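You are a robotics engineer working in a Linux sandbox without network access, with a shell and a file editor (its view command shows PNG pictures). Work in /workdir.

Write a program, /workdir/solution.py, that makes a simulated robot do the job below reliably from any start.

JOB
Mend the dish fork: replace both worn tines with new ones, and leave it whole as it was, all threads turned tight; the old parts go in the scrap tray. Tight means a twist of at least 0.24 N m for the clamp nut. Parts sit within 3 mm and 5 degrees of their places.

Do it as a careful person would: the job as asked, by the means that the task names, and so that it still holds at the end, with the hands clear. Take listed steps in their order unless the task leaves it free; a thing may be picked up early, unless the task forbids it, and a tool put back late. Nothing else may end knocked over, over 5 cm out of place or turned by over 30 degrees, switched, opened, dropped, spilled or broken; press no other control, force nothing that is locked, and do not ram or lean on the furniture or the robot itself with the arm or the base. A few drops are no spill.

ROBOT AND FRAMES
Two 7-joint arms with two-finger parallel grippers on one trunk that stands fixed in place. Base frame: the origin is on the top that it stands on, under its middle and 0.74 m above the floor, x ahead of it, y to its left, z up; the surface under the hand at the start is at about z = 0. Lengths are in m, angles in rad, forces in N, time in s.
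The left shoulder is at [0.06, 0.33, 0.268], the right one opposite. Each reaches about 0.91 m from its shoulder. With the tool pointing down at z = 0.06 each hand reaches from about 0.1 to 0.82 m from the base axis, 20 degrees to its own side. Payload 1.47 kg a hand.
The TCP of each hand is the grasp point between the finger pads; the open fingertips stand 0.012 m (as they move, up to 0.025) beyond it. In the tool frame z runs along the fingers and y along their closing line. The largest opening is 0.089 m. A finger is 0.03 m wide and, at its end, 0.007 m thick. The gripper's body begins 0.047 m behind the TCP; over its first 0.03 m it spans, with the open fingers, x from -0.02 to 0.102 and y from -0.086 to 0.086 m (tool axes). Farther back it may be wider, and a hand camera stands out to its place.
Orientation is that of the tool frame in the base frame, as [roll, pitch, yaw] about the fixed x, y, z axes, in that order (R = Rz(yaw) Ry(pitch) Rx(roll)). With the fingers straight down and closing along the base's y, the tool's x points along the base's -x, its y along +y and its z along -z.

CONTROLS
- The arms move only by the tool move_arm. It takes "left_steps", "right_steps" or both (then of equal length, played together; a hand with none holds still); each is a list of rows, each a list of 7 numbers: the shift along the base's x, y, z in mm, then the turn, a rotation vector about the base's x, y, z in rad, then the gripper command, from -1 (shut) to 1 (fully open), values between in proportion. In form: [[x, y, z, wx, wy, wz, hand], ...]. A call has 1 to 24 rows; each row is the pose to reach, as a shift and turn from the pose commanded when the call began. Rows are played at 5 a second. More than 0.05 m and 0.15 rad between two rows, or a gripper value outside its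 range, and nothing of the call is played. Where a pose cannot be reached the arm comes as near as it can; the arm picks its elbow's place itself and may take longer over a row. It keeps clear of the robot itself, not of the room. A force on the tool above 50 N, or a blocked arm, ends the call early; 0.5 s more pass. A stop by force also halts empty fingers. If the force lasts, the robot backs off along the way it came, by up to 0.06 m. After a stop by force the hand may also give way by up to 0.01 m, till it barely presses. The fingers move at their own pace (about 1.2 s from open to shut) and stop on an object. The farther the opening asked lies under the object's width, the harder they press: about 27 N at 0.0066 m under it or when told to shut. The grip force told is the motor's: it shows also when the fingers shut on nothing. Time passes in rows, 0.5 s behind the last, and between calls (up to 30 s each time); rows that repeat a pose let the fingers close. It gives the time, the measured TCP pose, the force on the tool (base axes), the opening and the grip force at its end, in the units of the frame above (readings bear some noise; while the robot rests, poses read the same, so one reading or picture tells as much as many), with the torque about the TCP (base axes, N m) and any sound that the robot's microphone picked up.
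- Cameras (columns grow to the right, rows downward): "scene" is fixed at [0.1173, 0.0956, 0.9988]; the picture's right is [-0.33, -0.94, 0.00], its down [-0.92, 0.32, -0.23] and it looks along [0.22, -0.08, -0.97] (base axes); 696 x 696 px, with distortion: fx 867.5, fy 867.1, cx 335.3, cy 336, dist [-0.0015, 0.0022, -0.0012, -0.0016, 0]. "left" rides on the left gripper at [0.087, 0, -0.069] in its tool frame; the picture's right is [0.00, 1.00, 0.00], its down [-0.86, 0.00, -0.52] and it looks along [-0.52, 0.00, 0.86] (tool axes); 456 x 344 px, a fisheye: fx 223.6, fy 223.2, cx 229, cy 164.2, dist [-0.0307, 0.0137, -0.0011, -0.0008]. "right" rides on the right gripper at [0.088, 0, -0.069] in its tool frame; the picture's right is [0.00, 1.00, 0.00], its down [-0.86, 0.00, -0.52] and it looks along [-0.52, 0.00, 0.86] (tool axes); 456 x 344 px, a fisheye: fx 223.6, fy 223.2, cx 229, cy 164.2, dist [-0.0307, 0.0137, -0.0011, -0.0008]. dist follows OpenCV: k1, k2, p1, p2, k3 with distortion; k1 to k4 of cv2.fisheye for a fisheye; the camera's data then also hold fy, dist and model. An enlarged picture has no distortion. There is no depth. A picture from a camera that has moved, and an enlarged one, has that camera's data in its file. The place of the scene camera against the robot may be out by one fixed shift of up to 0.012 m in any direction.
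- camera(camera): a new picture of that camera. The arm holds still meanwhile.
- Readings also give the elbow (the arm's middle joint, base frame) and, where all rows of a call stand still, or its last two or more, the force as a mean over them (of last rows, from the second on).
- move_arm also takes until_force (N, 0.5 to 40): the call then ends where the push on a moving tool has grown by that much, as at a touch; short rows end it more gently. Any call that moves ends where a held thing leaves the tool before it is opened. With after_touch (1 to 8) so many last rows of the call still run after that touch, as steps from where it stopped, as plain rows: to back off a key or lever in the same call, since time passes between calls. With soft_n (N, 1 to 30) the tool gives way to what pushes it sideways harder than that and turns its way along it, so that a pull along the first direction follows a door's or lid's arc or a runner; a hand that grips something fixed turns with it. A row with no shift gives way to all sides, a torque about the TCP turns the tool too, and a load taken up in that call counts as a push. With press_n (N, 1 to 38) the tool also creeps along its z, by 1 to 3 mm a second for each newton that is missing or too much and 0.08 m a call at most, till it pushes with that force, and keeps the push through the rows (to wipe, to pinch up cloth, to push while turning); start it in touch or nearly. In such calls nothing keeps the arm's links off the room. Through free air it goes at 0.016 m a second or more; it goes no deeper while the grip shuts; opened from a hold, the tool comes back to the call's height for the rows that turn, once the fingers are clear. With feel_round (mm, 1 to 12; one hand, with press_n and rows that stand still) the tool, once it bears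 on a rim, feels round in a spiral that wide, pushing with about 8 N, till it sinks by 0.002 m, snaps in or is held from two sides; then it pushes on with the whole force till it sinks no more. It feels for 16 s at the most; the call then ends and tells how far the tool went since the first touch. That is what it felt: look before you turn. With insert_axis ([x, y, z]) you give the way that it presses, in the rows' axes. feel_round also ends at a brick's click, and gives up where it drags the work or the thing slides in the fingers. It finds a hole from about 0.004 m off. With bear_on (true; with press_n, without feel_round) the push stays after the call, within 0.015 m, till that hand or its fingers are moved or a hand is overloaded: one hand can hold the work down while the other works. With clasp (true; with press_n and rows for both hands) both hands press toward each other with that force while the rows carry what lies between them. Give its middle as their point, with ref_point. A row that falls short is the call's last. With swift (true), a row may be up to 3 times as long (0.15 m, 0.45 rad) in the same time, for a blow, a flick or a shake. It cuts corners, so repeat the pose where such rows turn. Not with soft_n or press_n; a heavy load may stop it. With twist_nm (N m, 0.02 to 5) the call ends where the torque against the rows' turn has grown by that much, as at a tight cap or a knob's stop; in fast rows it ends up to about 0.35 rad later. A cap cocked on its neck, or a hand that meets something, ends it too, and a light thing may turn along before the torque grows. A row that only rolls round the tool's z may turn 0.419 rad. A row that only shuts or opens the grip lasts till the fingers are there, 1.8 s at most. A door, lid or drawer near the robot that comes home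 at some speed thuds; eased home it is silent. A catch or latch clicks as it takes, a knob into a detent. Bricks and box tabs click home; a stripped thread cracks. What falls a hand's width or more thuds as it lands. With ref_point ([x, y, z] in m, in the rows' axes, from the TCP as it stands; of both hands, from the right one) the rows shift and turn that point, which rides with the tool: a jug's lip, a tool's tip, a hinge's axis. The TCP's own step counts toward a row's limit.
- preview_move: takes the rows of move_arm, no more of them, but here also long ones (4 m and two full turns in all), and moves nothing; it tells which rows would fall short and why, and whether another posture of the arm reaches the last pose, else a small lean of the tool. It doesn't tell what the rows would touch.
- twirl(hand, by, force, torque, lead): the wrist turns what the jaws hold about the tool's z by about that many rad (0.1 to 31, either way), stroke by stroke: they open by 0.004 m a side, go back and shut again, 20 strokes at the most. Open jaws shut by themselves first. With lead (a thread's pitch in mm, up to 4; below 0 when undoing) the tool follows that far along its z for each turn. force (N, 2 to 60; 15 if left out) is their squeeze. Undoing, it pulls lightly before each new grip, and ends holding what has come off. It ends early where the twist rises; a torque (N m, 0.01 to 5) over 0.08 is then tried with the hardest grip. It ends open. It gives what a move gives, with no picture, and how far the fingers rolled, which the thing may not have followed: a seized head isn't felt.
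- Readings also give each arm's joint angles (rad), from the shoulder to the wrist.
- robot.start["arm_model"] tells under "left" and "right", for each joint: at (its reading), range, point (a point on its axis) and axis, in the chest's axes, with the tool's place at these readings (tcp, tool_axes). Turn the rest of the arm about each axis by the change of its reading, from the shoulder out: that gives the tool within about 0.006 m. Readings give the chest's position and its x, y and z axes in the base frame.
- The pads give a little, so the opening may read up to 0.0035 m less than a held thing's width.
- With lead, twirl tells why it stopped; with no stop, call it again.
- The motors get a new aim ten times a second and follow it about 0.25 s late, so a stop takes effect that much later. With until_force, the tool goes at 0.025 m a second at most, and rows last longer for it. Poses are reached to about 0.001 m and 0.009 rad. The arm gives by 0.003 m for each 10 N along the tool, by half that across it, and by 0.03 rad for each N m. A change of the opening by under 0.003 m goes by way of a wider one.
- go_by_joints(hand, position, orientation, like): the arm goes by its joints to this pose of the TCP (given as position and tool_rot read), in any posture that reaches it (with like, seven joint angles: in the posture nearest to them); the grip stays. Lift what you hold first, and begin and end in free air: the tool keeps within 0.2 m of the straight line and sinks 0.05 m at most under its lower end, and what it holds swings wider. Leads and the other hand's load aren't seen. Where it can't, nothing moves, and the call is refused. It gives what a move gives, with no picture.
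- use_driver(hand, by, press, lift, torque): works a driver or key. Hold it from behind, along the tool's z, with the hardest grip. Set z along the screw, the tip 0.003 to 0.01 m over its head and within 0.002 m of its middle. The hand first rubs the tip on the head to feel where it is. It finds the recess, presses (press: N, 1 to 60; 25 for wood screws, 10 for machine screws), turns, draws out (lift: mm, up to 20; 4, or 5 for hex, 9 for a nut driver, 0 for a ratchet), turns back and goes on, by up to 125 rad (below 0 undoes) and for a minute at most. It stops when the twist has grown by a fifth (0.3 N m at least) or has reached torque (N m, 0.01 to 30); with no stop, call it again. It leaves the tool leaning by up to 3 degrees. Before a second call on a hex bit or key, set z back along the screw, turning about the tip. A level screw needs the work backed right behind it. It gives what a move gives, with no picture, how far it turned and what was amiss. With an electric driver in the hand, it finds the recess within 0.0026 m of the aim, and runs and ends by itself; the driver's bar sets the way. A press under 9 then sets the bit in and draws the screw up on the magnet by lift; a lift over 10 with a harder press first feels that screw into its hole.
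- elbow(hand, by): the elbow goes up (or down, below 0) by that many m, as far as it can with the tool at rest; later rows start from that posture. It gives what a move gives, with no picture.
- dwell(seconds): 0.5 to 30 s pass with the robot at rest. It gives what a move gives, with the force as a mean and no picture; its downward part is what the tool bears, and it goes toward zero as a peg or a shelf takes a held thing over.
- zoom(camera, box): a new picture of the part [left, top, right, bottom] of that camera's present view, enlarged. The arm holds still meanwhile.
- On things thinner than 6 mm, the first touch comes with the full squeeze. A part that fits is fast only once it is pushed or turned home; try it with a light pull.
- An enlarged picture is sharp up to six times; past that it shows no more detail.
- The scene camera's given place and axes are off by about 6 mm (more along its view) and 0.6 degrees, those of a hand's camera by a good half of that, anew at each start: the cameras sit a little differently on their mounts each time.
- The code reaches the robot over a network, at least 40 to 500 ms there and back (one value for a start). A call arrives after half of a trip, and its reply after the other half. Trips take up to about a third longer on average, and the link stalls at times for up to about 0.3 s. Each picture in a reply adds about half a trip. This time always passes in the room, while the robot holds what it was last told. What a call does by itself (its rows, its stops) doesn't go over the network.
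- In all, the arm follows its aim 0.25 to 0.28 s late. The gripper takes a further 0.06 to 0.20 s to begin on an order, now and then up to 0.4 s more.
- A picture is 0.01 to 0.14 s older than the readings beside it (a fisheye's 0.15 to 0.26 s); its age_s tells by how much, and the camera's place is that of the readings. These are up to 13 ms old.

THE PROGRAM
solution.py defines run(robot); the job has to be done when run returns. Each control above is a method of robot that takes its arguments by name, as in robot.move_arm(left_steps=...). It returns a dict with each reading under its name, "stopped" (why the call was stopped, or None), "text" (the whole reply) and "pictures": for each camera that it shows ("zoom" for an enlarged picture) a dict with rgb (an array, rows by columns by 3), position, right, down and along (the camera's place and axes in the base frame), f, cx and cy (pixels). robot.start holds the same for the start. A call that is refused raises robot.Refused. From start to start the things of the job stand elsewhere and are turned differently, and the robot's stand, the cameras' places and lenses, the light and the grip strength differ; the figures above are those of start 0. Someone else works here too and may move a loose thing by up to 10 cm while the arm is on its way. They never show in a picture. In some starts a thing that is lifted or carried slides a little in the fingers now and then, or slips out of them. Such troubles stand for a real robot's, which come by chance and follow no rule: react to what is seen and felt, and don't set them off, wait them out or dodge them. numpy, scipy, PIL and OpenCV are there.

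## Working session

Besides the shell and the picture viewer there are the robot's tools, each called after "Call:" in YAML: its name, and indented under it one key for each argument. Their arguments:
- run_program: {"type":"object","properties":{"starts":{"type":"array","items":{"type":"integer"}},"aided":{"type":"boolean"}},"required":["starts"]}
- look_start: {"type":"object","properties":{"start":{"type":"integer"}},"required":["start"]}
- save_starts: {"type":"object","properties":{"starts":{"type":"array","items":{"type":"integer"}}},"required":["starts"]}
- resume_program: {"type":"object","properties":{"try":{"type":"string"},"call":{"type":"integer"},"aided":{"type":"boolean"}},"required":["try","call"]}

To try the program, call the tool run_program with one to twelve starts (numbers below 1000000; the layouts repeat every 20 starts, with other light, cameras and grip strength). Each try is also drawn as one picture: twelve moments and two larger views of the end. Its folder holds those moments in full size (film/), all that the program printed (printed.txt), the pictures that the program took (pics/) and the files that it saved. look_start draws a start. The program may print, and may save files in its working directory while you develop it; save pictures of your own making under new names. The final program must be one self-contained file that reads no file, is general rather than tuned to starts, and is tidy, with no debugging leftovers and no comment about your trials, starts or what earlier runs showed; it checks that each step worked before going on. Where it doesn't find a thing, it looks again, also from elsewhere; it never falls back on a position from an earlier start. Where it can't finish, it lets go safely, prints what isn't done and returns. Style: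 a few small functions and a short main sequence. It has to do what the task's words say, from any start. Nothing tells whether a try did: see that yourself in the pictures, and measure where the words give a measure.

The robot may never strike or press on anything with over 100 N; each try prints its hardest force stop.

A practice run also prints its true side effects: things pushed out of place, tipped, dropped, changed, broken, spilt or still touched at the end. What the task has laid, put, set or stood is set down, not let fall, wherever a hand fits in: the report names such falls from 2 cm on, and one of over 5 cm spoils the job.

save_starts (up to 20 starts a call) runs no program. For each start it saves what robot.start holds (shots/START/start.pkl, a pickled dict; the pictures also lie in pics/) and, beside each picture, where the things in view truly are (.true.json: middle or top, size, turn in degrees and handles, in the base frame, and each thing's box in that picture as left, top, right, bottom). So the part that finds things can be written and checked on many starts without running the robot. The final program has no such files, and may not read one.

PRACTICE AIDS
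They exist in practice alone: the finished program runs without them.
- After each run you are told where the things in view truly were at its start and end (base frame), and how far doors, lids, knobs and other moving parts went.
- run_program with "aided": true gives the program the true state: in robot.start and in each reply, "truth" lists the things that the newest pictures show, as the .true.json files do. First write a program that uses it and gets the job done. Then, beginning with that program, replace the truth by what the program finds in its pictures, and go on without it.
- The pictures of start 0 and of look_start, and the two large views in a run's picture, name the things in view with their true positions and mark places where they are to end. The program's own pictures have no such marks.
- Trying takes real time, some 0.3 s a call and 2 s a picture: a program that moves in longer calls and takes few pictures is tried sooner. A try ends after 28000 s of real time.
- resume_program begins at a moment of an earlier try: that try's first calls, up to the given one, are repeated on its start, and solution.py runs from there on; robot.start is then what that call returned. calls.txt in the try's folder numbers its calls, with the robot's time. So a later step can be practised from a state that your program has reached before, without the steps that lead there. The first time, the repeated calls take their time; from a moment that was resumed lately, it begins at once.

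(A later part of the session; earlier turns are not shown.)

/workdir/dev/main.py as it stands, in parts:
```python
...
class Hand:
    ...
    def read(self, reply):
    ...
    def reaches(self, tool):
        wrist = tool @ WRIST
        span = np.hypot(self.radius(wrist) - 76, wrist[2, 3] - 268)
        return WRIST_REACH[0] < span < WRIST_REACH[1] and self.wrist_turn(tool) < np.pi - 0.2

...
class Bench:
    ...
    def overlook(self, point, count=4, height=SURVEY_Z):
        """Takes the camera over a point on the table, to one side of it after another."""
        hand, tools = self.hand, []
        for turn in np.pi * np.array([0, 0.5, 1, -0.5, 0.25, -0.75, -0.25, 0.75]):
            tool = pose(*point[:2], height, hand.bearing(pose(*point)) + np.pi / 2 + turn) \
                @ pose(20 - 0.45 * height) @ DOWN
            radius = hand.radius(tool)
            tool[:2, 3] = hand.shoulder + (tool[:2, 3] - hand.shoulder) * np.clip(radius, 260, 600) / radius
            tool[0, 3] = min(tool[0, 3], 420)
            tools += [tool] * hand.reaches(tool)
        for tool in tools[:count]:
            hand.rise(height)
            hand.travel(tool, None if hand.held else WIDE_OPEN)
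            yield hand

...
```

```bash
cd /workdir && sed -n 800,1200p dev/main.py; cat dev/hooks.py; cat dev/dropper.py; cat dev/sum.sh
```

```text
                if max(white) > 0.3:
                    return ends[int(np.argmax(white))]
        return None

    def find_fork(self):
        later = (hand.look() for y in (0, 300, -300) for hand in self.overlook((300, y), 2))
        for view in itertools.chain([self.hand.first_view, self.spare.first_view], later):
            self.fork = self.glimpse_fork(view)
            if self.fork is not None:
                return
        raise Trouble("the fork was not found")

    def measure_fork(self):
        """Looks at the fork from all round: gives its exact pose and the camera's true mounting."""
        hand, shape, views, guesses = self.hand, whole_fork(), [], []
        for yaw, x, z in ((0, 10, 190), (-np.pi / 2, -30, 215), (-np.pi / 2, 110, 215),
                          (np.pi / 2, -30, 215), (np.pi / 2, 110, 215), (np.pi, 30, 175)):
            tool = self.fork @ pose(x, 0, z, yaw) @ pose(-30) @ DOWN
            if hand.reaches(tool):
                hand.travel(tool, WIDE_OPEN)
                views.append(hand.look(apply(self.fork, box_points(shape.outer, 40.0))))
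                spread = (10, 10, 0, 0, 0, 0.02) if guesses else (24, 14, 0, 0, 0, 0.07)
                self.fork = locate(views[-1], shape, self.fork, self.fork, spread)[0]
                guesses.append(locate(views[-1], shape, self.fork, self.fork, (6, 6, 9, 0, 0, 0.012))[0])
        self.fork, share = solve_mount(views, guesses, shape)
        if len(views) < 3 or share < 0.45:
            raise Trouble("the fork could not be measured")

    def survey(self):
        """Finds the new tines and the tray, and maps the free table."""
        centre, views = apply(self.fork, (90, 0, 0)), []
        for hand in itertools.chain(self.overlook(centre), self.overlook(apply(self.fork, (300, 0, 0)))):
            views.append(hand.look())
            tines, trays = spot(views, NEW_TINE, centre, 390, 0), spot(views, TRAY, centre, 600, 0)
            if len(views) >= 3 and len(tines) >= 2 and trays:
                self.map_table(views, [(placed, [TINE_BOX]) for placed in tines[:2]])
                return tines[:2], trays[0]
        raise Trouble("the new tines or the scrap tray were not found")

    def map_table(self, views, loose):
        """Makes room(points): the distance to whatever is neither bare table, fork nor tine."""
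        cell = 4.0
        points = level_grid(self.fork[:, 3], 480, 0, cell)
        known = clearance(points.reshape(-1, 3), [(self.fork, [box(-100, 200, -72, 72, 0, 9)]), *loose]) < 20
        clear = np.any([view.colours(points)["table"] for view in views], 0) | known.reshape(points.shape[:2])
        room = cell * cv2.distanceTransform(np.pad(clear, 1).astype(np.uint8), cv2.DIST_L2, 5)[1:-1, 1:-1]
        self.room = lambda places: map_coordinates(room, (places - points[0, 0])[:, :2].T / cell, order=0).min()

    def inspect(self, part, spread):
        """Looks closely at where the part should lie; tells whether it is there."""
        view, pivot = self.hand.look(part.corners(14)), pose(*part.middle, heading(part.pose))
        guesses = [part.pose]
        if len(part.shape.twins) == 1:
            guesses.append(pivot @ pose(yaw=np.pi) @ inv(pivot) @ part.pose)
        placed, share = max((locate(view, part.shape, guess, pivot, spread, self.solids(part))
                             for guess in guesses), key=lambda fit: fit[1])
        part.lost = share < 0.55
        part.pose = part.pose if part.lost else placed
        return not part.lost

    def search(self, part):
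        """Looks from several sides for a part that has fallen or been moved, near its last place first."""
        for x, y in ((0, 0), (0, 0), (0, 170), (0, -170), (-150, 0), (150, 0)):
            last = pose(x, y) @ part.pose
            centre = apply(last, part.shape.middle) * [1, 1, 0.4]
            area = level_grid(centre, 110 + 0.4 * np.ptp(part.shape.outer[:, 0]), centre[2], 20).reshape(-1, 3)
            views = [hand.look(area) for hand in self.overlook(centre, 4, 210)]
            placed, share = hunt(views, part.shape, last, self.solids(part))
            if share > 0.55:
                part.found_at(placed)
                self.hand.skyline = max(FORK_TOP, part.corners(0)[:, 2].max())
                return
        raise Trouble(f"the {part.name} was not found")

    # ---- planning

    def room_for(self, tool, opening, part):
        """Whether the arm can hold the open gripper there without touching anything but the part."""
        points, wrist = apply(tool, gripper_points(opening)), (tool @ WRIST)[None, :3, 3]
        return (self.hand.reaches(tool) and points[:, 2].min() > 0.5
                and (tool[2, 2] < -0.93 or self.room(wrist) > 50)
                and clearance(points, self.solids(part)).min() > 1.5)

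    def usable(self, part, placed, grasps):
        if len(part.shape.twins) > 1:
            grasps = sorted(grasps, key=lambda grasp: self.hand.wrist_turn(placed @ grasp.tool))
        for grasp in grasps:
            after = None if grasp.lay is None else apply(grasp.lay @ grasp.tool, gripper_points(grasp.width))
            if (after is None or after[:, 2].min() > 0.5) and self.room_for(placed @ grasp.tool, grasp.opening, part):
                yield grasp

    def choose_grasp(self, part):
        """The best grasp that there is room for, or the next one after each miss."""
        grasps = [grasp for way in part.ways(part.pose) for grasp in self.usable(part, part.pose, way)]
        if not grasps:
            raise Trouble(f"no room to grasp the {part.name}")
        return grasps[part.misses % len(grasps)]

    def tool_for(self, part, goal):
        """A tool pose within reach that brings the held part to goal."""
        tools = [goal @ twin @ inv(part.in_hand) for twin in part.shape.twins if twin[2, 2] * goal[2, 2] > 0.99]
        return next((tool for tool in tools if self.hand.reaches(tool)), goal @ inv(part.in_hand))

    def free_place(self, part):
        """A clear spot near the fork where the held part can be set down and taken on from."""
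        lay = part.shape.lying(FACES[2]) if part.grasp.lay is None else part.grasp.lay
        flat = part.shape.lying(face_up(lay))
        outline, onward = apply(flat, box_points(part.shape.outer, 15.0)) * [1, 1, 0], part.ways(flat)[0]
        things = [(self.fork, STAND), *self.bad_places] + [
            (other.pose, [other.shape.outer]) for other in self.parts if other is not part]
        for turn in np.pi / 4 * np.array([0, 2, -2, 4, 1, -1, 3, -3]):
            places = [pose(x, y) @ self.fork @ pose(yaw=turn) for x, y in grid(*[np.arange(-300, 301, 20)] * 2)]
            rooms = [(min(self.room(apply(place, outline)), 95), place) for place in places]
            for room, place in sorted(rooms, key=lambda pair: apart(pair[1], self.fork) - 2.5 * pair[0]):
                goal, rest = place @ lay, place @ flat
                if (room > 25 and self.hand.radius(place) > 275
                        and clearance(apply(place, outline + [0, 0, 3]), things).min() > 38
                        and self.room_for(self.tool_for(part, goal), part.grasp.opening, part)
                        and any(self.usable(part, rest, onward))):
                    return goal
        raise Trouble(f"no room to set down the {part.name}")

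    # ---- handling

    def persist(self, step, *args):
        """Does a step; after a mishap the hand gets clear and the step begins anew."""
        for attempt in range(TRIES):
            try:
                if attempt:
                    self.hand.get_clear()
                return step(*args)
            except Trouble:
                if attempt == TRIES - 1:
                    raise

    def approach(self, part):
        """Hovers over the part's grasp until it is seen to lie right there."""
        for _ in range(4):
            if part.lost:
                self.search(part)
            grasp, before = self.choose_grasp(part), part.middle
            self.hand.travel(part.pose @ grasp.tool @ pose(z=-HOVER), grasp.opening)
            if self.inspect(part, (8, 8, 0, 0, 0, yaw_spread(part))) and np.linalg.norm(part.middle - before) < 12:
                return self.choose_grasp(part)
        raise Trouble(f"the {part.name} could not be pinned down")

    def close_on(self, part, grasp):
        hand, tool = self.hand, part.pose @ grasp.tool
        hand.travel(tool @ pose(z=-HOVER), grasp.opening)
        hand.settle(tool @ pose(z=-20 if grasp.lay is None else -40), within=0.7)
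        way = difference(tool, hand.tool)[:3] @ tool[:3, 2]
        hand.play(hand.path(hand.aim @ pose(z=way), 4.0), until_force=5)
        if apply(inv(tool), hand.tool[:3, 3])[2] < -2.5:
            raise Trouble(f"the fingers met something on the way to the {part.name}")
        hand.set_fingers(0)
        if not hand.grips(grasp.width):
            hand.set_fingers(grasp.opening)
            raise Trouble(f"the fingers missed the {part.name}")
        hand.held, part.grasp, part.in_hand = part, grasp, inv(hand.tool) @ part.pose

    def grab(self, part):
        """Takes the part as it lies and eases it up off its seat."""
        try:
            self.close_on(part, self.approach(part))
        except Trouble:
            part.misses, part.lost = part.misses + 1, True
            raise
        part.misses, self.hand.skyline = 0, FORK_TOP
        self.hand.rise(self.hand.aim[2, 3] + 28, stride=4.0)

    def pick(self, part):
        """Takes the part upright into the hand; one that has toppled is first stood up on the table."""
        for _ in range(5):
            if self.hand.held is not part:
                self.grab(part)
            if part.grasp.lay is None:
                return
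            self.put_down(part)
        raise Trouble(f"the {part.name} could not be stood up")

    def measure_held(self, part):
        """Sees how the part now lies between the fingers: slid, and perhaps tilted as well."""
        hand = self.hand
        guess, pivot = hand.tool @ part.in_hand, hand.tool @ pose(z=fingertip(part.grasp.width) - 6)
        view = hand.look(part.corners(14, guess))
        turn = np.pi / 12 if part.shape is NUT else 0.012
        level, tilted = (locate(view, part.shape, guess, pivot, (10, 1, 6, 0.07 * tilt, tilt, turn))
                         for tilt in (0.0, 0.15))
        placed, share = tilted if tilted[1] > level[1] + 0.05 else level
        if share > 0.5:
            part.in_hand = inv(hand.tool) @ placed

    def line_up(self, part, goal, entry):
        """Carries the held part over goal, to just above the height entry; gives the tool's pose at goal."""
        self.hand.travel(self.tool_for(part, pose(z=entry + 22) @ goal))
        self.measure_held(part)
        tool = self.tool_for(part, goal)
        self.hand.settle(pose(z=entry + 3) @ tool, part.in_hand[:3, 3])
        return tool

    def set_down(self, part, goal, entry, push=0.0, slack=2.5):
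        """Lowers the held part to goal; with push, it feels for its way in and is pressed home."""
        hand, tool = self.hand, self.line_up(part, goal, entry)
        hand.lower(tool[2, 3] - 3)
        if push and (hand.tool[2, 3] > tool[2, 3] + slack or part.shape is HOOD):
            hand.play([hand.aim] * 2, press_n=push, feel_round=3)
        short = hand.tool[2, 3] - tool[2, 3]
        if short > slack:
            raise Trouble(f"the {part.name} stopped {short:.0f} mm short of its place")
        part.pose = pose(z=max(short - 2, 0)) @ tool @ part.in_hand

    def release(self, part):
        """Lets go of the part and looks at how it lies."""
        self.hand.let_go(part.grasp.opening)
        if not self.inspect(part, (4, 4, 0, 0, 0, yaw_spread(part))):
            self.search(part)

    def put_down(self, part):
        goal = self.free_place(part)
        self.bad_places.append((goal, [part.shape.outer]))
        self.set_down(part, goal, 6, slack=5)
        self.bad_places.pop()
        self.release(part)

    # ---- the steps of the job

    def set_aside(self, part):
        self.pick(part)
        self.put_down(part)

    def scrap(self, part, tray):
        """Lays a worn tine in the tray, whichever side of it is up."""
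        hand = self.hand
        if part.lost:
            self.search(part)
        if not lies_in(part, tray):
            if hand.held is not part:
                self.grab(part)
            hand.travel(self.tool_for(part, pose(z=110) @ self.bed(part, tray)))
            if not self.inspect(tray, (12, 12, 0, 0, 0, 0.07)):
                views = [hand.look() for _ in self.overlook(tray.middle, 2)]
                tray.pose = [*spot(views, TRAY, tray.middle, 300, 0), tray.pose][0]
                raise Trouble("the scrap tray has been moved")
            self.set_down(part, self.bed(part, tray), 30, slack=13)
            self.release(part)
        if not lies_in(part, tray):
            raise Trouble(f"the {part.name} is not in the scrap tray")

    def bed(self, part, tray):
        """A place along the tray for the held tine, clear of what is in there and easy to reach."""
        lay = part.shape.lying(face_up(DOWN @ part.in_hand))
        others = [(other.pose, other.shape.boxes) for other in self.parts if other not in (part, tray)]
        beds = [tray.pose @ pose(0, y, 4, yaw) @ lay for y in (-20, 20, -32, 32) for yaw in (0, np.pi)]
        return max(beds, key=lambda bed: (
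            self.hand.reaches(bed @ inv(part.in_hand)), min(clearance(part.corners(0, bed), others).min(), 14),
            -round(abs(apply(inv(tray.pose), bed[:3, 3])[1])), self.hand.radius(bed @ inv(part.in_hand))))

    def fit(self, part, goal, entry, push=0.0):
        self.pick(part)
        self.set_down(part, goal, entry - goal[2, 3], push)
        self.release(part)
        distance, angle = part.off_place(goal)
        if distance > 2.3 or angle > 0.06:
            raise Trouble(f"the {part.name} sits {distance:.1f} mm out of place")

    def unscrew(self, nut):
        """Turns the nut off the stud; ends with it in the fingers."""
        hand, grasp = self.hand, self.approach(nut)
        tool = pose(*self.fork[:2, 3], nut.pose[2, 3], heading(nut.pose)) @ grasp.tool
        hand.settle(pose(z=20) @ tool)
        hand.settle(tool)
        for attempt in range(5):
            if "come off" in hand.twirl(-4.9, **({"torque": 1.0} if attempt == 0 else {})):
                hand.asked, hand.held, nut.grasp, nut.in_hand = 0, nut, grasp, inv(grasp.tool)
                return
        nut.lost = True
        raise Trouble("the nut did not come off")

    def screw_on(self, nut):
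        """Sets the nut over the stud, turns it tight and sees that it is down on the plate."""
        hand, seat = self.hand, self.fork @ pose(z=NUT_Z)
        if nut.lost:
            self.search(nut)
        if hand.held is not nut and nut.off_place(seat)[0] < THREAD - 1:
            self.unscrew(nut)
        self.pick(nut)
        self.set_down(nut, pose(z=THREAD) @ seat, STUD_TOP - NUT_Z - THREAD, push=8)
        hand.held, nut.pose, stopped = None, seat, ""
        for _ in range(5):
            stopped = stopped or hand.twirl(4.9, torque=TWIST)
        hand.let_go(nut.grasp.opening)
        if not self.inspect(nut, (0, 0, 9, 0, 0, np.pi / 12)):
            raise Trouble("the nut has come off the stud")
        if "torque asked for" not in stopped or nut.off_place(seat)[0] > 2.0:
            raise Trouble("the nut did not go down tight")

    def stand_down(self):
        """Puts down whatever is held and takes the hand up and clear."""
        hand, part = self.hand, self.hand.held
        for step in (lambda: hand.held and self.put_down(part),
                     lambda: hand.held and (hand.lower(20.0), hand.let_go(part.grasp.opening)),
                     lambda: hand.rise(SURVEY_Z)):
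            with contextlib.suppress(Trouble, hand.robot.Refused):
                step()


def lies_in(part, tray):
    corners = apply(inv(tray.pose), part.corners(0))
    return (abs(corners[:, :2]) < TRAY_BOX[1, :2]).all() and corners[:, 2].max() < 36


def plan(bench):
    """Looks the bench over; gives the steps of the job as (words, step, arguments)."""
    bench.persist(bench.spare.park)
    bench.find_fork()
    bench.persist(bench.measure_fork)
    new_poses, tray_pose = bench.persist(bench.survey)
    fork = bench.fork
    seats = [fork @ pose(0, y, SEAT_Z) for y in (-TINE_Y, TINE_Y)]
    hood = Part("hood", HOOD, fork @ pose(z=HOOD_Z), upright_grasps(55, 72, 31, [0], (np.pi / 2, -np.pi / 2)))
    nut = Part("nut", NUT, fork @ pose(z=NUT_Z), upright_grasps(31, 48, 3, [0], np.arange(12) * np.pi / 6))
    plate = Part("clamp plate", PLATE, fork @ pose(z=PLATE_Z), upright_grasps(76, WIDE_OPEN, 1.5, [0], (0, np.pi)))
    worn = [tine("worn tine", WORN_TINE, seat) for seat in seats]
    new = sorted((tine("new tine", NEW_TINE, placed) for placed in new_poses),
                 key=lambda part: abs(apply(inv(fork), part.middle)[1]))
    seats.sort(key=lambda seat: -apart(seat, new[1].pose))
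    tray = Part("scrap tray", TRAY, tray_pose)
    bench.parts = [hood, nut, plate, *worn, *new, tray]
    return [("take the hood off", bench.set_aside, hood),
            ("undo the nut", bench.unscrew, nut),
            ("set the nut aside", bench.set_aside, nut),
            ("take the clamp plate off", bench.set_aside, plate),
            *[("scrap a worn tine", bench.scrap, part, tray) for part in worn],
            *[("fit a new tine", bench.fit, part, seat, PIN_TOP) for part, seat in zip(new, seats)],
            ("fit the clamp plate", bench.fit, plate, plate.pose, STUD_TOP, 8),
            ("turn the nut tight", bench.screw_on, nut),
            ("fit the hood", bench.fit, hood, hood.pose, NUT_Z + 18, 22)]


def run(robot):
    bench, steps = Bench(robot), [("mend the fork",)]
    try:
        steps = plan(bench)
        while steps:
            bench.persist(*steps[0][1:])
            steps.pop(0)
    except (Trouble, robot.Refused) as trouble:
        print(f"Stopped: {trouble}. Not done: {', '.join(step[0] for step in steps)}.")
    bench.stand_down()


# ---- development hooks
import time as _time, pickle as _pickle, traceback as _tb
import builtins as _b
_LOG = open('log.txt', 'w')
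def print(*a): _b.print(*a, file=_LOG, flush=True)
np.set_printoptions(precision=2, suppress=True, linewidth=200)
_N = [0]; _T0 = _time.time(); _STATE = {'t': 0, 'truth': None}
def _ps(T): return f"({T[0,3]:.1f},{T[1,3]:.1f},{T[2,3]:.1f} yaw {np.degrees(heading(T)):.1f} up {T[2,:3]})"
def _name(shape): return next((k for k, v in globals().items() if v is shape), 'FORK')
def _draw(view, shape, placed, solids, tag):
    im = view.picture['rgb'][:, :, ::-1].copy()
    ed = view.visible(shape, placed, solids)
    if len(ed):
        e, nn, w = view.edges_near(ed, placed, 0.5)
        px = view.pixels(apply(inv(view.camera) @ placed, ed[:, :3]))
        for a, b, c in zip(px, e, w):
            ok = np.hypot(*(a - b)) < 0.45 * view.per_mm(placed[:3, 3]) and c > 0.1
            cv2.circle(im, tuple(np.round(a * 16).astype(int).tolist()), 14, (0, 255, 0) if ok else (0, 0, 255), -1, cv2.LINE_AA, 4)
    cv2.putText(im, tag, (3, im.shape[0] - 6), 0, 0.5, (0, 255, 255), 1)
    return im
def _pack(view):
    pic = dict(view.picture); pic['rgb'] = cv2.imencode('.png', pic['rgb'])[1]
    return dict(picture=pic, gripper=view.gripper, mount=view.hand.mount, table=view.hand.table)
_locate = locate
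def locate(view, shape, guess, pivot, spread, solids=(), *a, **k):
    t = _time.process_time(); placed, share = _locate(view, shape, guess, pivot, spread, solids, *a, **k)
    _N[0] += 1
    cv2.imwrite(f'fit_{_N[0]:03d}.jpg', _draw(view, shape, placed, solids, f'{_N[0]} {_name(shape)} {share:.2f}'))
    _pickle.dump(dict(_pack(view), shape=_name(shape), guess=guess, pivot=pivot, spread=spread, solids=list(solids), placed=placed, share=share, held=getattr(view.hand.held, 'name', None)), open(f'fit_{_N[0]:03d}.pkl', 'wb'))
    print(f'  fit {_N[0]} {_name(shape)} {_ps(placed)} share {share:.2f} d {difference(placed, guess) * [1,1,1,57.3,57.3,57.3]} cpu {_time.process_time() - t:.1f}')
    return placed, share
_hunt = hunt
def hunt(views, shape, last, solids):
    t = _time.process_time(); placed, share = _hunt(views, shape, last, solids); _N[0] += 1
    cv2.imwrite(f'hunt_{_N[0]:03d}.jpg', np.hstack([_draw(v, shape, placed, solids, f'{_N[0]} {_name(shape)} {share:.2f}') for v in views]))
    mid = apply(placed, shape.middle); truth = _STATE['truth']
    _pickle.dump(dict(views=[_pack(v) for v in views], shape=_name(shape), last=last, solids=list(solids), placed=placed, share=share, truth=truth), open(f'hunt_{_N[0]:03d}.pkl', 'wb'))
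    print(f'hunt {_N[0]} {_name(shape)} mid {mid.round(0)} up {placed[2,:3]} share {share:.2f} cpu {_time.process_time() - t:.0f}')
    return placed, share
_solve = solve_mount
def solve_mount(views, *a):
    f, s = _solve(views, *a); print('  MOUNT fork', _ps(f), round(s, 2)); return f, s
_spot = spot
def spot(views, shape, *a):
    r = _spot(views, shape, *a); print('  spot', _name(shape), [_ps(p @ pose(shape.middle[0])) for p in r]); return r
class _Spy:
    def __init__(s, robot): s._r = robot; s.start = robot.start; s.Refused = robot.Refused; s.n = 0
    def __getattr__(s, name):
        def call(**k):
            r = getattr(s._r, name)(**k); s.n += 1
            if r.get('truth'): _STATE['truth'] = r['truth']
            if 't' in r and name not in ('camera', 'zoom'):
                _STATE['t'] = r['t']; h = k.get('hand') or ('left' if 'left_steps' in k else 'right')
                ex = [(l[:60] if 'force on the tool changed' in l else l[:220]) for l in r['text'].split('\n') if not l.startswith(('left_', 'right_', 'chest', 't:', 'truth')) and 'joints allow' not in l]
                print(f"    #{s.n} {r['t']:.0f}s {name[:4]} {h[0]} {np.array(r[h+'_position'])*1000} rot {wrap(r[h+'_tool_rot'][0]-np.pi):.3f} {r[h+'_tool_rot'][1]:.3f} {r[h+'_tool_rot'][2]:.3f} o {r[h+'_opening']*1000:.1f} g {r[h+'_grasp_force']:.0f} F {r[h+'_contact_force']} Tz {r[h+'_torque'][2]} q {np.round(r[h+'_joint angles'],1).tolist()} ez {r[h+'_elbow'][2]:.2f}", {a: b for a, b in k.items() if 'steps' not in a and a != 'hand'} or '', ex or '')
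            return r
        return call
def _trace(cls, name):
    f = getattr(cls, name)
    def g(self, *a, **k):
        print(f'{name} {getattr(a[0], "name", "") if a else ""} [sim {_STATE["t"]:.0f} real {_time.time() - _T0:.0f}]'); r = f(self, *a, **k)
        if name == 'set_down': print(f'  down {a[0].name} short {(self.hand.tool @ a[0].in_hand)[2,3] - a[1][2,3]:.1f}')
        if name == 'fit': d, an = a[0].off_place(a[1]); print(f'OK {a[0].name} {d:.1f} {np.degrees(an):.1f}')
        if name == 'screw_on': print(f'OK nut z {a[0].pose[2,3]:.1f}')
        if name == 'close_on' and a[1].lay is not None: print(f'WAY {a[0].name} up {a[0].pose[2,:3].round(1)} to {a[1].lay[2,:3].round(1)} tool {self.hand.tool[2,:3].round(1)}')
        return r
    setattr(cls, name, g)
for _n in ('measure_fork', 'survey', 'close_on', 'set_down', 'search', 'unscrew', 'screw_on', 'set_aside', 'scrap', 'fit'):
    _trace(Bench, _n)
_ti = Trouble.__init__
def _tinit(self, *a):
    _ti(self, *a)
    _N[0] += 1; print('TROUBLE', _N[0], *a)
    for c in ('left', 'scene'): cv2.imwrite(f'trouble_{_N[0]:03d}_{c}.jpg', _STATE['robot'].camera(camera=c)['pictures'][c]['rgb'][:, :, ::-1])
Trouble.__init__ = _tinit
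_run = run
def run(robot):
    _STATE['robot'] = _Spy(robot)
    try: globals().get('_scenario', _run)(_STATE['robot'])
    except Exception: print(_tb.format_exc())
    print(f'END sim {_STATE["t"]:.0f} real {_time.time() - _T0:.0f}')


def _scenario(robot):
    rng = np.random.default_rng(); bench = Bench(robot); hand = bench.hand
    steps = plan(bench)
    for step in steps[:4]: bench.persist(*step[1:])
    hood, nut, plate, w1, w2, n1, n2, tray = bench.parts
    for part in (w1, hood, nut, n1, plate, hood, nut):
        try:
            bench.persist(bench.pick, part)
            over = rng.random() < 0.4
            if over: goal = bench.fork @ pose(rng.uniform(-40, 60), rng.uniform(-45, 45), 0, rng.uniform(-0.6, 0.6))
            else: goal = bench.free_place(part) @ pose(yaw=rng.uniform(-0.6, 0.6))
            tool = bench.tool_for(part, at_height(goal, 114))
            long = part.shape in (NEW_TINE, WORN_TINE)
            tilt = [0, 0] if over else [rng.choice([-1, 1]) * rng.uniform(0.5, 0.9), 0 if long else rng.uniform(-0.5, 0.5)]
            hand.travel(tool); hand.move(tool @ offset([0, 0, 0, *tilt, 0]))
            print('DROP', part.name, 'over' if over else np.round(tilt, 1))
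            try: hand.set_fingers(min(part.grasp.width + 30, 89))
            except Trouble: pass
            hand.move(tool)
            bench.persist(*((bench.scrap, part, tray) if part is w1 else (bench.set_aside, part)))
            print('OK recovered', part.name)
        except Trouble as e:
            print('FAILED', part.name, e)
            if hand.held: bench.stand_down()
    bench.stand_down()
#!/bin/bash
for d in $(ls -dv /workdir/runs/$1_*); do echo "== $(basename $d) $(grep -h MOUNT $d/log.txt | cut -c14-40)"; grep -hE "^(TROUBLE|END|OK|WAY|DROP|FAILED|Stopped|hunt)|crack|Error" $d/log.txt | sed -E 's/ rot .* ez [0-9.]+//; s/TROUBLE/T/; s/ +/ /g; s/\[ /[/g; s/\. / /g; s/\.\]/]/g; s/-0([] ])/0\1/g; s/ the / /g; s/ share//; s/ cpu [0-9]+//' | cut -c1-${2:-120} | tr '\n' '|' ; echo; done
```

```bash
cd /workdir && python - <<'E'
s=open('dev/main.py').read()
s=s.replace("""            tools += [tool] * hand.reaches(tool)
        for tool in tools[:count]:
""","""            tools.append(tool)
        for tool in [tool for tool in tools if hand.reaches(tool)][:count]:
""")
open('dev/main.py','w').write(s)
E
cat dev/main.py dev/hooks.py > solution.py && python -c "import solution" && rm -f log.txt; ls dev; cat dev/t2.py
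```

```text
ba.py
bias.py
cal.py
col.py
dims.py
dims2.py
dropper.py
e1.py
e2.py
e3.py
e4.py
e5.py
e6.py
e7.py
e8.py
hooks.py
lib0.py
main.py
main_v1.py
main_v2.py
mont.py
off.py
off_v2.py
ortho.py
sum.sh
t1.py
t2.py
from off import *
import time
class R: pass
r=R(); r.start=pickle.load(open('../shots/6/start.pkl','rb'))
b=Bench(r); t=time.time(); b.find_fork(); print(ps(b.fork),time.time()-t)
b.fork=true_fork('start6')
import json
vs=[]
for f in sorted(glob.glob('../runs/014_start6/pics/*_left.json'))[1:4]:
    p=json.load(open(f)); p['rgb']=cv2.imread(f[:-4]+'png')[:,:,::-1]; v=View(p,b.hand); v.tool=given(p)@inv(b.hand.mount); vs.append(v); print(f,v.tool[:3,3])
b.map_table(vs,[(pose(367,22,0,np.radians(-82+180))@pose(-89),[TINE_BOX]),(pose(458,48,0,np.radians(109+180))@pose(-89),[TINE_BOX])])
cv2.imwrite('../tmp/a.png',cv2.resize(np.array([[b.room(np.array([[x,y,0.]])) for y in range(400,-600,-10)] for x in range(700,-100,-10)]).clip(0,127).astype(np.uint8)*2,None,fx=6,fy=6))
b.park=b.measure_fork=lambda:None; b.spare.park=lambda:None
b.survey=lambda:([pose(367,22,0,np.radians(-82+180))@pose(-89),pose(458,48,0,np.radians(109+180))@pose(-89)],pose(330,290,0,0.3))
f=b.fork; b.find_fork=lambda:None
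steps=plan(b); hood,nut,plate,w1,w2,n1,n2,tray=b.parts
def show(p,l):
    w=p.ways(p.pose); u=[list(b.usable(p,p.pose,x)) for x in w]
    print(l,p.name,[len(x) for x in w],[len(x) for x in u],end=' ')
    if u[0]+u[1]:
        g=(u[0]+u[1])[0]; print('first',g.tool[:3,3],'tool',(p.pose@g.tool)[2,:3],g.width,g.opening,None if g.lay is None else g.lay[2,:3],end=' ')
        b.hand.held=p; p.grasp=g; p.in_hand=inv(g.tool); t=time.time()
        try: print('->',ps(b.free_place(p)),round(time.time()-t,1),end='')
        except Trouble as e: print(e,round(time.time()-t,1),end='')
        b.hand.held=None
    print()
for p in (hood,): show(p,'seated')
b.parts.remove(hood); show(nut,'seated'); b.parts.remove(nut); show(plate,'seated'); b.parts.remove(plate); show(w1,'seated');  b.parts.remove(w1);b.parts.remove(w2)
show(n1,'table'); show(n2,'table')
for p in (hood,nut,plate,n1):
    for up in ([1,0,0],[0,1,0],[0,0,-1]):
        if p is n1 and up[0]: continue
        for yaw in (0.2,1.7):
            p.found_at(pose(170,-120,0,yaw)@p.shape.lying(np.array(up,float))); show(p,f'{up} {yaw}')
```

Call:
run_program:
  starts: [4,6]

```text
start 4: the program ran to its end; ended at 785 s after 254 calls; force stops 0; side effects: none; picture: runs/017_start4/film.png
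truly, at the start (base frame, m): new tine middle [0.376, 0.225, 0.009], turned -97.0 degrees; new tine middle [0.449, 0.039, 0.009], turned -86.0 degrees; fork hood middle [0.296, 0.1, 0.065], turned -90.0 degrees; worn tine middle [0.27, 0.189, 0.053], turned -90.0 degrees; worn tine middle [0.322, 0.189, 0.053], turned -90.0 degrees; scrap tray top [0.253, 0.506, 0.004], turned -71.0 degrees; scrap tray middle [0.253, 0.506, 0.015], turned -71.0 degrees; leaflet middle [0.616, 0.184, 0.133], turned -89.0 degrees; yellow lane button middle [0.271, 0.754, 0.024], turned -90.0 degrees; red lane button middle [0.221, 0.754, 0.024], turned -90.0 degrees; blue lane button middle [0.321, 0.806, 0.024], turned -90.0 degrees; button holder middle [0.246, 0.78, 0.012], turned -90.0 degrees; white lane button middle [0.271, 0.806, 0.024], turned -90.0 degrees; black lane button middle [0.171, 0.754, 0.024], turned -90.0 degrees; orange lane button middle [0.221, 0.806, 0.024], turned -90.0 degrees; stop pin middle [0.416, -0.25, 0.011], turned 90.0 degrees
truly, at the end (base frame, m): new tine middle [0.27, 0.189, 0.053], turned -90.0 degrees; new tine middle [0.322, 0.189, 0.053], turned -90.0 degrees; fork hood middle [0.296, 0.1, 0.065], turned -90.0 degrees; worn tine middle [0.259, 0.487, 0.013], turned 18.0 degrees; worn tine middle [0.247, 0.527, 0.013], turned 18.0 degrees; scrap tray top [0.253, 0.506, 0.004], turned -71.0 degrees; lane frame middle [0.301, -0.612, 0.033], turned -90.0 degrees; leaflet middle [0.616, 0.184, 0.133], turned -89.0 degrees; number tag middle [0.271, -0.36, 0.024], turned 0.0 degrees; guide rail middle [0.416, -0.62, 0.007], turned -91.0 degrees; tag holder middle [0.271, -0.36, 0.01], turned -90.0 degrees; tag reader middle [0.356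, -0.375, 0.008], turned -86.0 degrees; guide rail middle [0.461, -0.62, 0.007], turned -89.0 degrees; stop bar middle [0.441, -0.4, 0.006], turned -2.0 degrees; thumb nut middle [0.356, -0.31, 0.009], turned 90.0 degrees

start 6: the program ran to its end; ended at 833 s after 255 calls; force stops 0; side effects: none; picture: runs/017_start6/film.png
truly, at the start (base frame, m): new tine middle [0.367, 0.022, 0.009], turned -82.0 degrees; new tine middle [0.458, 0.048, 0.009], turned 109.0 degrees; fork hood middle [0.296, -0.1, 0.065], turned -90.0 degrees; worn tine middle [0.27, -0.011, 0.053], turned -90.0 degrees; worn tine middle [0.322, -0.011, 0.053], turned -90.0 degrees; scrap tray top [0.333, 0.254, 0.004], turned -97.0 degrees; scrap tray middle [0.333, 0.254, 0.015], turned -97.0 degrees; leaflet middle [0.625, -0.03, 0.133], turned -90.0 degrees; yellow lane button middle [0.271, 0.554, 0.024], turned -90.0 degrees
truly, at the end (base frame, m): new tine middle [0.27, -0.011, 0.053], turned -90.0 degrees; new tine middle [0.321, -0.01, 0.053], turned -90.0 degrees; fork hood middle [0.296, -0.1, 0.065], turned -90.0 degrees; worn tine middle [0.336, 0.274, 0.013], turned -7.0 degrees; worn tine middle [0.332, 0.233, 0.013], turned -8.0 degrees; scrap tray top [0.334, 0.253, 0.004], turned -97.0 degrees; number tag middle [0.271, -0.56, 0.024], turned 0.0 degrees; tag holder middle [0.271, -0.56, 0.01], turned -90.0 degrees; tag reader middle [0.356, -0.575, 0.008], turned -86.0 degrees; thumb nut middle [0.356, -0.51, 0.009], turned 90.0 degrees; stop pin middle [0.361, -0.45, 0.011], turned 90.0 degrees; thumb nut middle [0.416, -0.51, 0.009], turned 90.0 degrees; leaflet middle [0.625, -0.03, 0.133], turned -90.0 degrees; stop pin middle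 [0.416, -0.45, 0.011], turned 90.0 degrees; stop bar middle [0.441, -0.6, 0.006], turned -2.0 degrees; lane frame middle [0.301, -0.812, 0.033], turned -90.0 degrees
```

```bash
cd /workdir && dev/sum.sh 017; grep -E "down |feel|snap|click|crack|twir" runs/017_start4/log.txt | sed -E 's/ rot .* o / o /; s/ q \[.*ez [0-9.]+//' | cut -c1-420
```

```text
== 017_start4 (296.0,100.1,0.0 yaw 90.1 u
T 28 scrap tray has been moved|T 45 new tine stopped 16 mm short of its place|T 48 new tine stopped 17 mm short of its place|OK new tine 0.4 0.0|OK new tine 0.4 0.1|OK clamp plate 0.9 0.1|OK nut z 67.4|OK hood 0.6 0.2|END sim 785 real 1220|
== 017_start6 (295.8,-99.7,0.0 yaw 90.0 u
OK new tine 0.6 0.0|OK new tine 0.8 0.2|OK clamp plate 0.1 0.2|OK nut z 67.3|OK hood 0.2 0.1|END sim 833 real 1244|
set_down hood [sim 87 real 126]
  down hood short -0.0
    #50 176s twir l [295.9 100.1  97.4] o 46.9 g 0 F [-0.3, 0.3, 0.8] Tz 0.01 {'by': -30.787608005179976, 'lead': -1.25, 'torque': 1.0} ['fingers rolled: -16.057', 'strokes: 6']
    #51 240s twir l [296.1 100.2 100.3] o 46.2 g 0 F [0.3, -0.3, 0.1] Tz 0.03 {'by': -30.787608005179976, 'lead': -1.25} ['fingers rolled: -12.566', 'strokes: 5']
    #52 285s twir l [295.4 100.3 107.5] o 30.8 g 28 F [0.7, -0.9, -0.9] Tz 0.01 {'by': -30.787608005179976, 'lead': -1.25} ['fingers rolled: -9.425', 'strokes: 4', 'stopped: it has come off its thread and is still held']
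set_down nut [sim 285 real 406]
  down nut short -1.0
set_down clamp plate [sim 321 real 460]
  down clamp plate short 0.4
set_down worn tine [sim 374 real 570]
  down worn tine short -0.3
set_down worn tine [sim 408 real 624]
  down worn tine short 0.1
set_down new tine [sim 440 real 673]
set_down new tine [sim 451 real 693]
set_down new tine [sim 462 real 715]
  down new tine short -0.4
set_down new tine [sim 489 real 755]
  down new tine short -0.2
set_down clamp plate [sim 519 real 800]
  down clamp plate short 0.2
set_down nut [sim 550 real 862]
    #225 569s move l [295.9 100.3 102.5] o 30.7 g 28 F [-0.5, 0.0, 0.1] Tz 0.04 {'press_n': 8, 'feel_round': 3} ['the left tool went since the first touch: [-0.001, 0.0008, -0.0048]', 'stopped in row 2 (left hand): it sank and bears again, or is held from two sides; the commanded pose is now the measured one']
  down nut short -1.8
    #226 633s twir l [296.2 100.   99.6] o 47.2 g 0 F [0.4, 0.4, -0.1] Tz -0.01 {'by': 30.787608005179976, 'lead': 1.25, 'torque': 0.36} ['fingers rolled: 18.151', 'strokes: 7']
    #227 697s twir l [295.5 100.1  96. ] o 47.2 g 0 F [0.1, -0.5, 0.4] Tz 0.02 {'by': 30.787608005179976, 'lead': 1.25, 'torque': 0.36} ['fingers rolled: 15.708', 'strokes: 6']
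    #228 733s twir l [295.6 100.1  94.2] o 47.2 g 0 F [0.9, -0.1, 1.3] Tz -0.02 {'by': 30.787608005179976, 'lead': 1.25, 'torque': 0.36} ['fingers rolled: 4.067', 'strokes: 4', 'stopped: the twist at the wrist rose to the torque asked for']
set_down hood [sim 748 real 1157]
    #249 766s move l [297.1 100.   91. ] o 55.0 g 27 F [-0.1, 1.4, -1.4] Tz -0.02 {'until_force': 4.0} ['heard: snap', 'stopped in row 4 (left hand): the force on the tool changed ']
    #250 780s move l [298.9 100.1  89.3] o 55.0 g 28 F [-1.0, 0.3, -0.2] Tz -0.01 {'press_n': 22, 'feel_round': 3} ['the left tool went since the first touch: [0.002, 0.0, -0.0015]', 'stopped in row 2 (left hand): it sank and bears again, or is held from two sides; the commanded pose is now the measured one']
  down hood short -1.2
```

View /workdir/runs/017_start6/film.png

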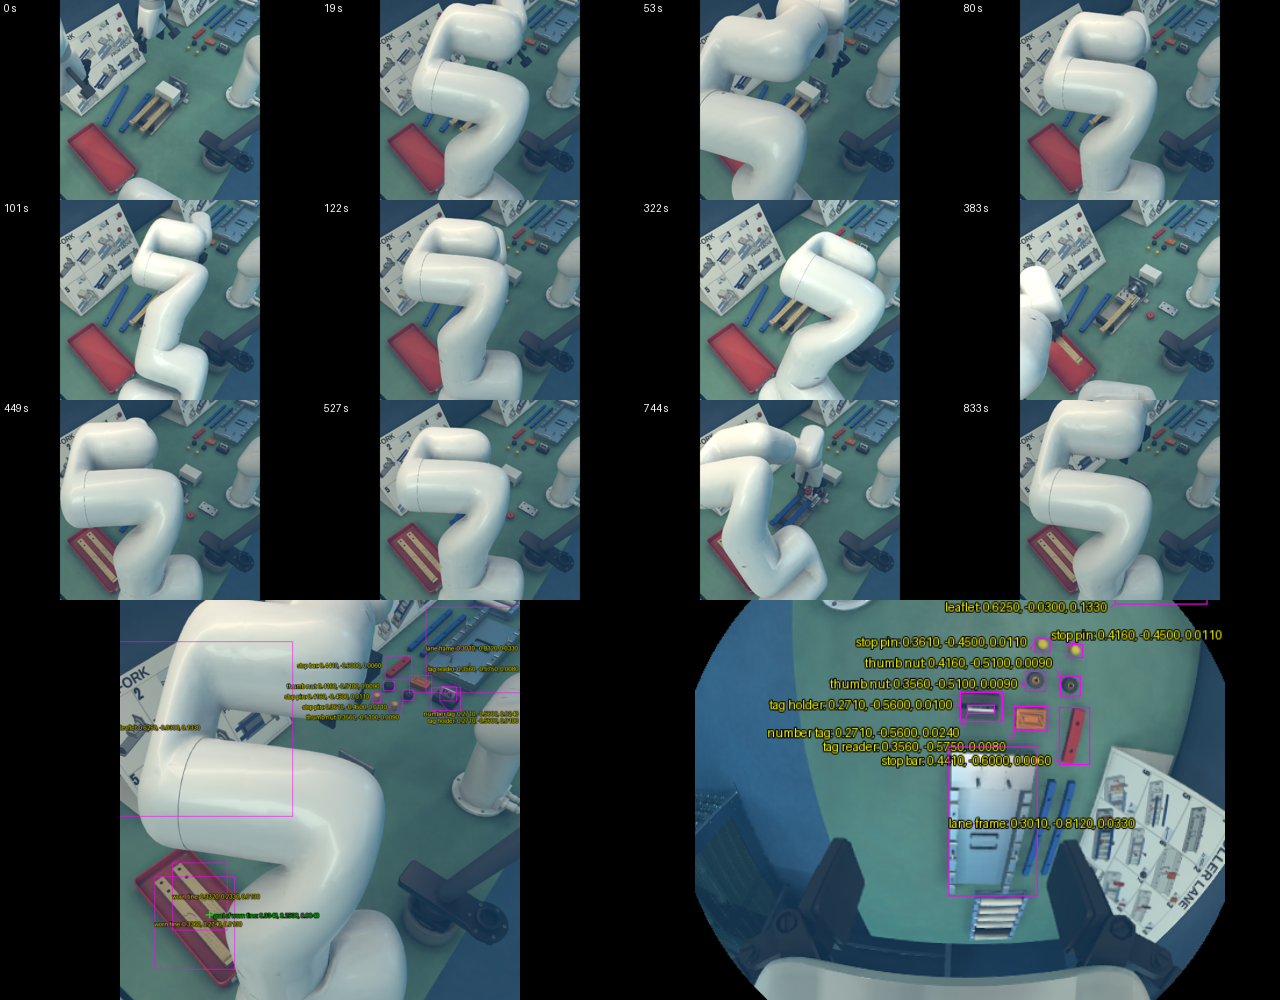

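```bash
cd /workdir && L=runs/017_start4/log.txt; grep -n -B6 -A8 "TROUBLE 28" $L | sed -E 's/ q \[.*ez [0-9.]+//' | cut -c1-230; grep -n "spot TRAY" $L; echo; n=$(grep -n "set_down new tine" $L | head -1 | cut -d: -f1); sed -n "$((n-8)),$((n+42))p" $L | sed -E 's/ q \[.*ez [0-9.]+//' | cut -c1-210
```

```text
125-    #94 358s move l [268.8 524.  139.9] rot -0.000 0.004 0.147 o 19.9 g 28 F [0.3, -0.2, -0.9] Tz -0.01  
126-  fit 27 TRAY (251.2,502.8,0.0 yaw 12.4 up [0. 0. 1.]) share 0.17 d [-2.68  0.68  0.    0.    0.    3.88] cpu 0.5
127-    #96 361s move l [268.8 525.2 290.7] rot -0.000 0.004 0.147 o 19.9 g 28 F [-0.1, 0.2, -1.5] Tz 0.02  
128-    #97 363s move l [327.3 420.  290.3] rot -0.002 -0.002 -0.844 o 19.9 g 28 F [-0.9, -0.4, -0.7] Tz -0.01  
129-    #99 367s move l [335.9 575.9 289.8] rot 0.002 0.000 0.724 o 19.9 g 28 F [-0.2, -1.5, -0.8] Tz -0.02  
130-  spot TRAY ['(253.9,508.1,0.0 yaw 18.7 up [0. 0. 1.])']
131:TROUBLE 28 the scrap tray has been moved
132-    #103 371s move l [336.4 575.6 319.6] rot 0.002 0.000 0.723 o 19.9 g 28 F [-0.9, -0.2, -0.5] Tz -0.01 {'until_force': 15} 
133-scrap worn tine [sim 371 real 563]
134-    #104 374s move l [264.1 532.8 139.4] rot -0.001 0.001 0.328 o 19.9 g 28 F [0.5, -0.1, -0.5] Tz 0.0  
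135-  fit 29 TRAY (252.8,506.0,0.0 yaw 18.5 up [0. 0. 1.]) share 0.86 d [-1.04 -2.12  0.    0.    0.   -0.16] cpu 0.5
136-set_down worn tine [sim 374 real 570]
137-    #106 376s move l [263.3 529.9  82.5] rot -0.000 -0.003 0.320 o 19.9 g 28 F [-0.1, -0.1, -0.6] Tz 0.01  
138-  fit 30 WORN_TINE (330.5,552.1,56.3 yaw -161.7 up [-0.  0.  1.]) share 0.99 d [-0.12  0.06 -0.06  0.    0.   -0.1 ] cpu 0.3
139-  fit 31 WORN_TINE (330.7,552.1,56.5 yaw -161.7 up [-0.02  0.    1.  ]) share 0.99 d [ 0.04  0.11  0.14  0.3  -0.78 -0.13] cpu 0.4
34:  spot TRAY []
37:  spot TRAY ['(262.9,481.1,0.0 yaw 20.4 up [0. 0. 1.])']
40:  spot TRAY ['(253.9,502.1,0.0 yaw 8.5 up [0. 0. 1.])']
130:  spot TRAY ['(253.9,508.1,0.0 yaw 18.7 up [0. 0. 1.])']

  fit 41 NEW_TINE (365.6,137.2,0.0 yaw 83.3 up [0. 0. 1.]) share 0.87 d [ 0.21 -3.67  0.    0.    0.    0.7 ] cpu 0.4
  fit 42 NEW_TINE (387.4,321.7,0.0 yaw -96.6 up [0. 0. 1.]) share 0.39 d [-0.9   4.33  0.    0.    0.    0.82] cpu 0.4
close_on new tine [sim 430 real 661]
    #137 433s move l [374.4 206.9  86.3] rot -0.001 -0.002 -1.684 o 33.1 g 0 F [-0.1, 0.2, 0.2] Tz -0.02  
    #138 434s move l [373.2 206.9  46.7] rot -0.001 -0.002 -1.686 o 33.1 g 0 F [-0.5, -1.4, 0.8] Tz -0.01  
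    #139 436s move l [373.3 206.9  27. ] rot -0.001 -0.002 -1.684 o 33.1 g 0 F [-0.2, -0.6, 0.0] Tz 0.02 {'until_force': 5} 
    #140 438s move l [373.2 206.8  27.1] rot -0.001 -0.002 -1.686 o 20.0 g 28 F [0.3, 0.1, 0.2] Tz 0.01  
    #141 440s move l [374.4 206.6  54. ] rot -0.001 -0.002 -1.684 o 20.0 g 28 F [-0.3, 0.9, -0.1] Tz -0.01  
set_down new tine [sim 440 real 673]
    #142 442s move l [374.3 206.4 141.3] rot -0.001 -0.002 -1.684 o 20.0 g 28 F [-0.5, 0.3, 0.2] Tz 0.01  
    #143 444s move l [269.5 170.6 141.8] rot -0.002 -0.003 -1.571 o 20.0 g 28 F [0.4, 0.5, 0.1] Tz 0.0  
    #144 445s move l [269.2 170.3 112. ] rot -0.004 -0.002 -1.571 o 20.0 g 28 F [0.1, -0.3, -0.3] Tz 0.01  
  fit 43 NEW_TINE (269.0,100.6,85.1 yaw 90.0 up [0. 0. 1.]) share 0.93 d [-0.54  0.28  0.19  0.    0.    0.1 ] cpu 0.3
  fit 44 NEW_TINE (269.0,100.3,85.8 yaw 90.0 up [-0.02  0.    1.  ]) share 0.96 d [-0.57 -0.04  0.87 -1.11  0.05  0.08] cpu 0.5
    #146 447s move l [270.4 169.6  93.8] rot -0.002 -0.002 -1.571 o 20.0 g 28 F [-0.7, -0.5, -0.3] Tz -0.02  
    #147 449s move l [270.6 169.6  88.2] rot -0.004 -0.002 -1.572 o 20.0 g 28 F [0.7, 0.5, -1.0] Tz -0.04 {'until_force': 4.0} ['stopped in row 5 (left hand): the force on the tool changed ']
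TROUBLE 45 the new tine stopped 16 mm short of its place
    #150 451s move l [269.8 169.7 118.7] rot -0.002 -0.002 -1.571 o 20.0 g 28 F [0.5, 0.7, -0.1] Tz 0.02 {'until_force': 15} 
fit new tine [sim 451 real 693]
set_down new tine [sim 451 real 693]
    #151 452s move l [268.2 170.2 112.3] rot 0.005 0.000 -1.571 o 20.0 g 28 F [-0.7, -0.4, -0.8] Tz -0.02  
  fit 46 NEW_TINE (268.2,100.4,85.5 yaw 90.0 up [ 0.   -0.01  1.  ]) share 0.96 d [ 0.03 -0.14  0.21 -0.    0.    0.03] cpu 0.2
  fit 47 NEW_TINE (268.2,100.1,85.8 yaw 90.0 up [-0.02 -0.    1.  ]) share 0.98 d [ 0.02 -0.41  0.58 -1.19  0.11 -0.01] cpu 0.5
    #153 454s move l [269.1 170.2  93.6] rot 0.005 0.000 -1.571 o 20.0 g 28 F [0.0, -0.4, -0.2] Tz 0.03  
    #154 455s move l [270.2 170.7  93.5] rot -0.002 -0.004 -1.571 o 20.0 g 28 F [-0.9, 0.7, -0.6] Tz -0.01  
    #155 456s move l [270.1 170.7  93.5] rot -0.002 -0.004 -1.571 o 20.0 g 28 F [0.1, -0.5, -0.2] Tz 0.01  
    #156 457s move l [270.5 169.6  93.2] rot -0.002 -0.004 -1.571 o 20.0 g 28 F [0.1, -0.1, -0.9] Tz 0.01  
    #157 458s move l [269.3 169.4  93. ] rot -0.002 -0.004 -1.571 o 20.0 g 28 F [0.1, -0.5, -0.4] Tz -0.01  
    #158 460s move l [269.5 169.5  88.3] rot -0.000 -0.002 -1.565 o 20.0 g 28 F [0.3, 0.8, -0.8] Tz 0.0 {'until_force': 4.0} ['stopped in row 4 (left hand): the force on the tool changed ']
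TROUBLE 48 the new tine stopped 17 mm short of its place
    #161 462s move l [269.8 169.5 119.5] rot -0.000 -0.002 -1.565 o 20.0 g 28 F [-0.2, 0.1, -0.3] Tz 0.01 {'until_force': 15} 
fit new tine [sim 462 real 715]
set_down new tine [sim 462 real 715]
    #162 463s move l [270.1 169.3 112.9] rot -0.000 -0.002 -1.565 o 20.0 g 28 F [-0.4, 0.3, -1.2] Tz 0.02  
  fit 49 NEW_TINE (270.4,99.7,85.7 yaw 90.3 up [ 0. -0.  1.]) share 0.94 d [-0.03  0.23 -0.51 -0.   -0.   -0.04] cpu 0.3
  fit 50 NEW_TINE (270.3,99.2,86.7 yaw 90.2 up [-0.02 -0.    1.  ]) share 0.97 d [-0.12 -0.22  0.44 -1.15 -0.07 -0.11] cpu 0.5
    #164 465s move l [269.3 170.   94.2] rot -0.004 0.000 -1.574 o 20.0 g 28 F [-1.0, -0.7, -0.2] Tz 0.02  
    #165 466s move l [269.9 170.4  94.3] rot -0.004 0.000 -1.574 o 20.0 g 28 F [0.9, -0.2, -1.1] Tz -0.01  
    #166 467s move l [270.4 169.5  94.1] rot -0.004 0.000 -1.574 o 20.0 g 28 F [0.0, -0.1, 0.6] Tz 0.01  
    #167 470s move l [270.1 169.8  71.9] rot -0.001 0.000 -1.569 o 20.0 g 28 F [-0.1, -0.8, 1.1] Tz -0.01 {'until_force': 4.0} ['stopped in row 13 (left hand): the force on the tool changed']
  down new tine short -0.4
    #168 472s move l [270.1 169.8  71.9] rot -0.001 0.000 -1.569 o 33.0 g 0 F [0.5, 0.5, -0.5] Tz 0.0  
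    #169 474s move l [269.5 169.8 131.9] rot 0.002 -0.002 -1.569 o 33.0 g 0 F [-0.8, -0.7, 0.3] Tz 0.01  
  fit 51 NEW_TINE (270.3,100.2,45.0 yaw 90.1 up [ 0. -0.  1.]) share 0.90 d [ 0.39  0.07 -0.    0.   -0.    0.01] cpu 0.3
  fit 52 NEW_TINE (270.1,273.3,45.0 yaw -89.9 up [ 0. -0.  1.]) share 0.59 d [ 0.38 -4.8  -0.   -0.    0.    0.01] cpu 0.2
OK new tine 0.4 0.0
fit new tine [sim 474 real 735]
    #171 476s move l [269.2 169.8 138.1] rot 0.002 -0.002 -1.569 o 33.0 g 0 F [-0.1, -0.7, -0.2] Tz 0.01  
    #172 478s move l [450.5  21.3 138.8] rot 0.001 0.002 -1.482 o 33.0 g 0 F [-0.8, 0.6, -0.7] Tz 0.04  
    #173 480s move l [450.9  20.6  86.7] rot 0.002 0.002 -1.484 o 33.0 g 0 F [-0.1, 0.6, 0.1] Tz 0.02  
  fit 53 NEW_TINE (456.1,-49.0,0.0 yaw 94.5 up [0. 0. 1.]) share 0.72 d [-0.43 -0.48  0.    0.    0.   -0.45] cpu 0.4
```

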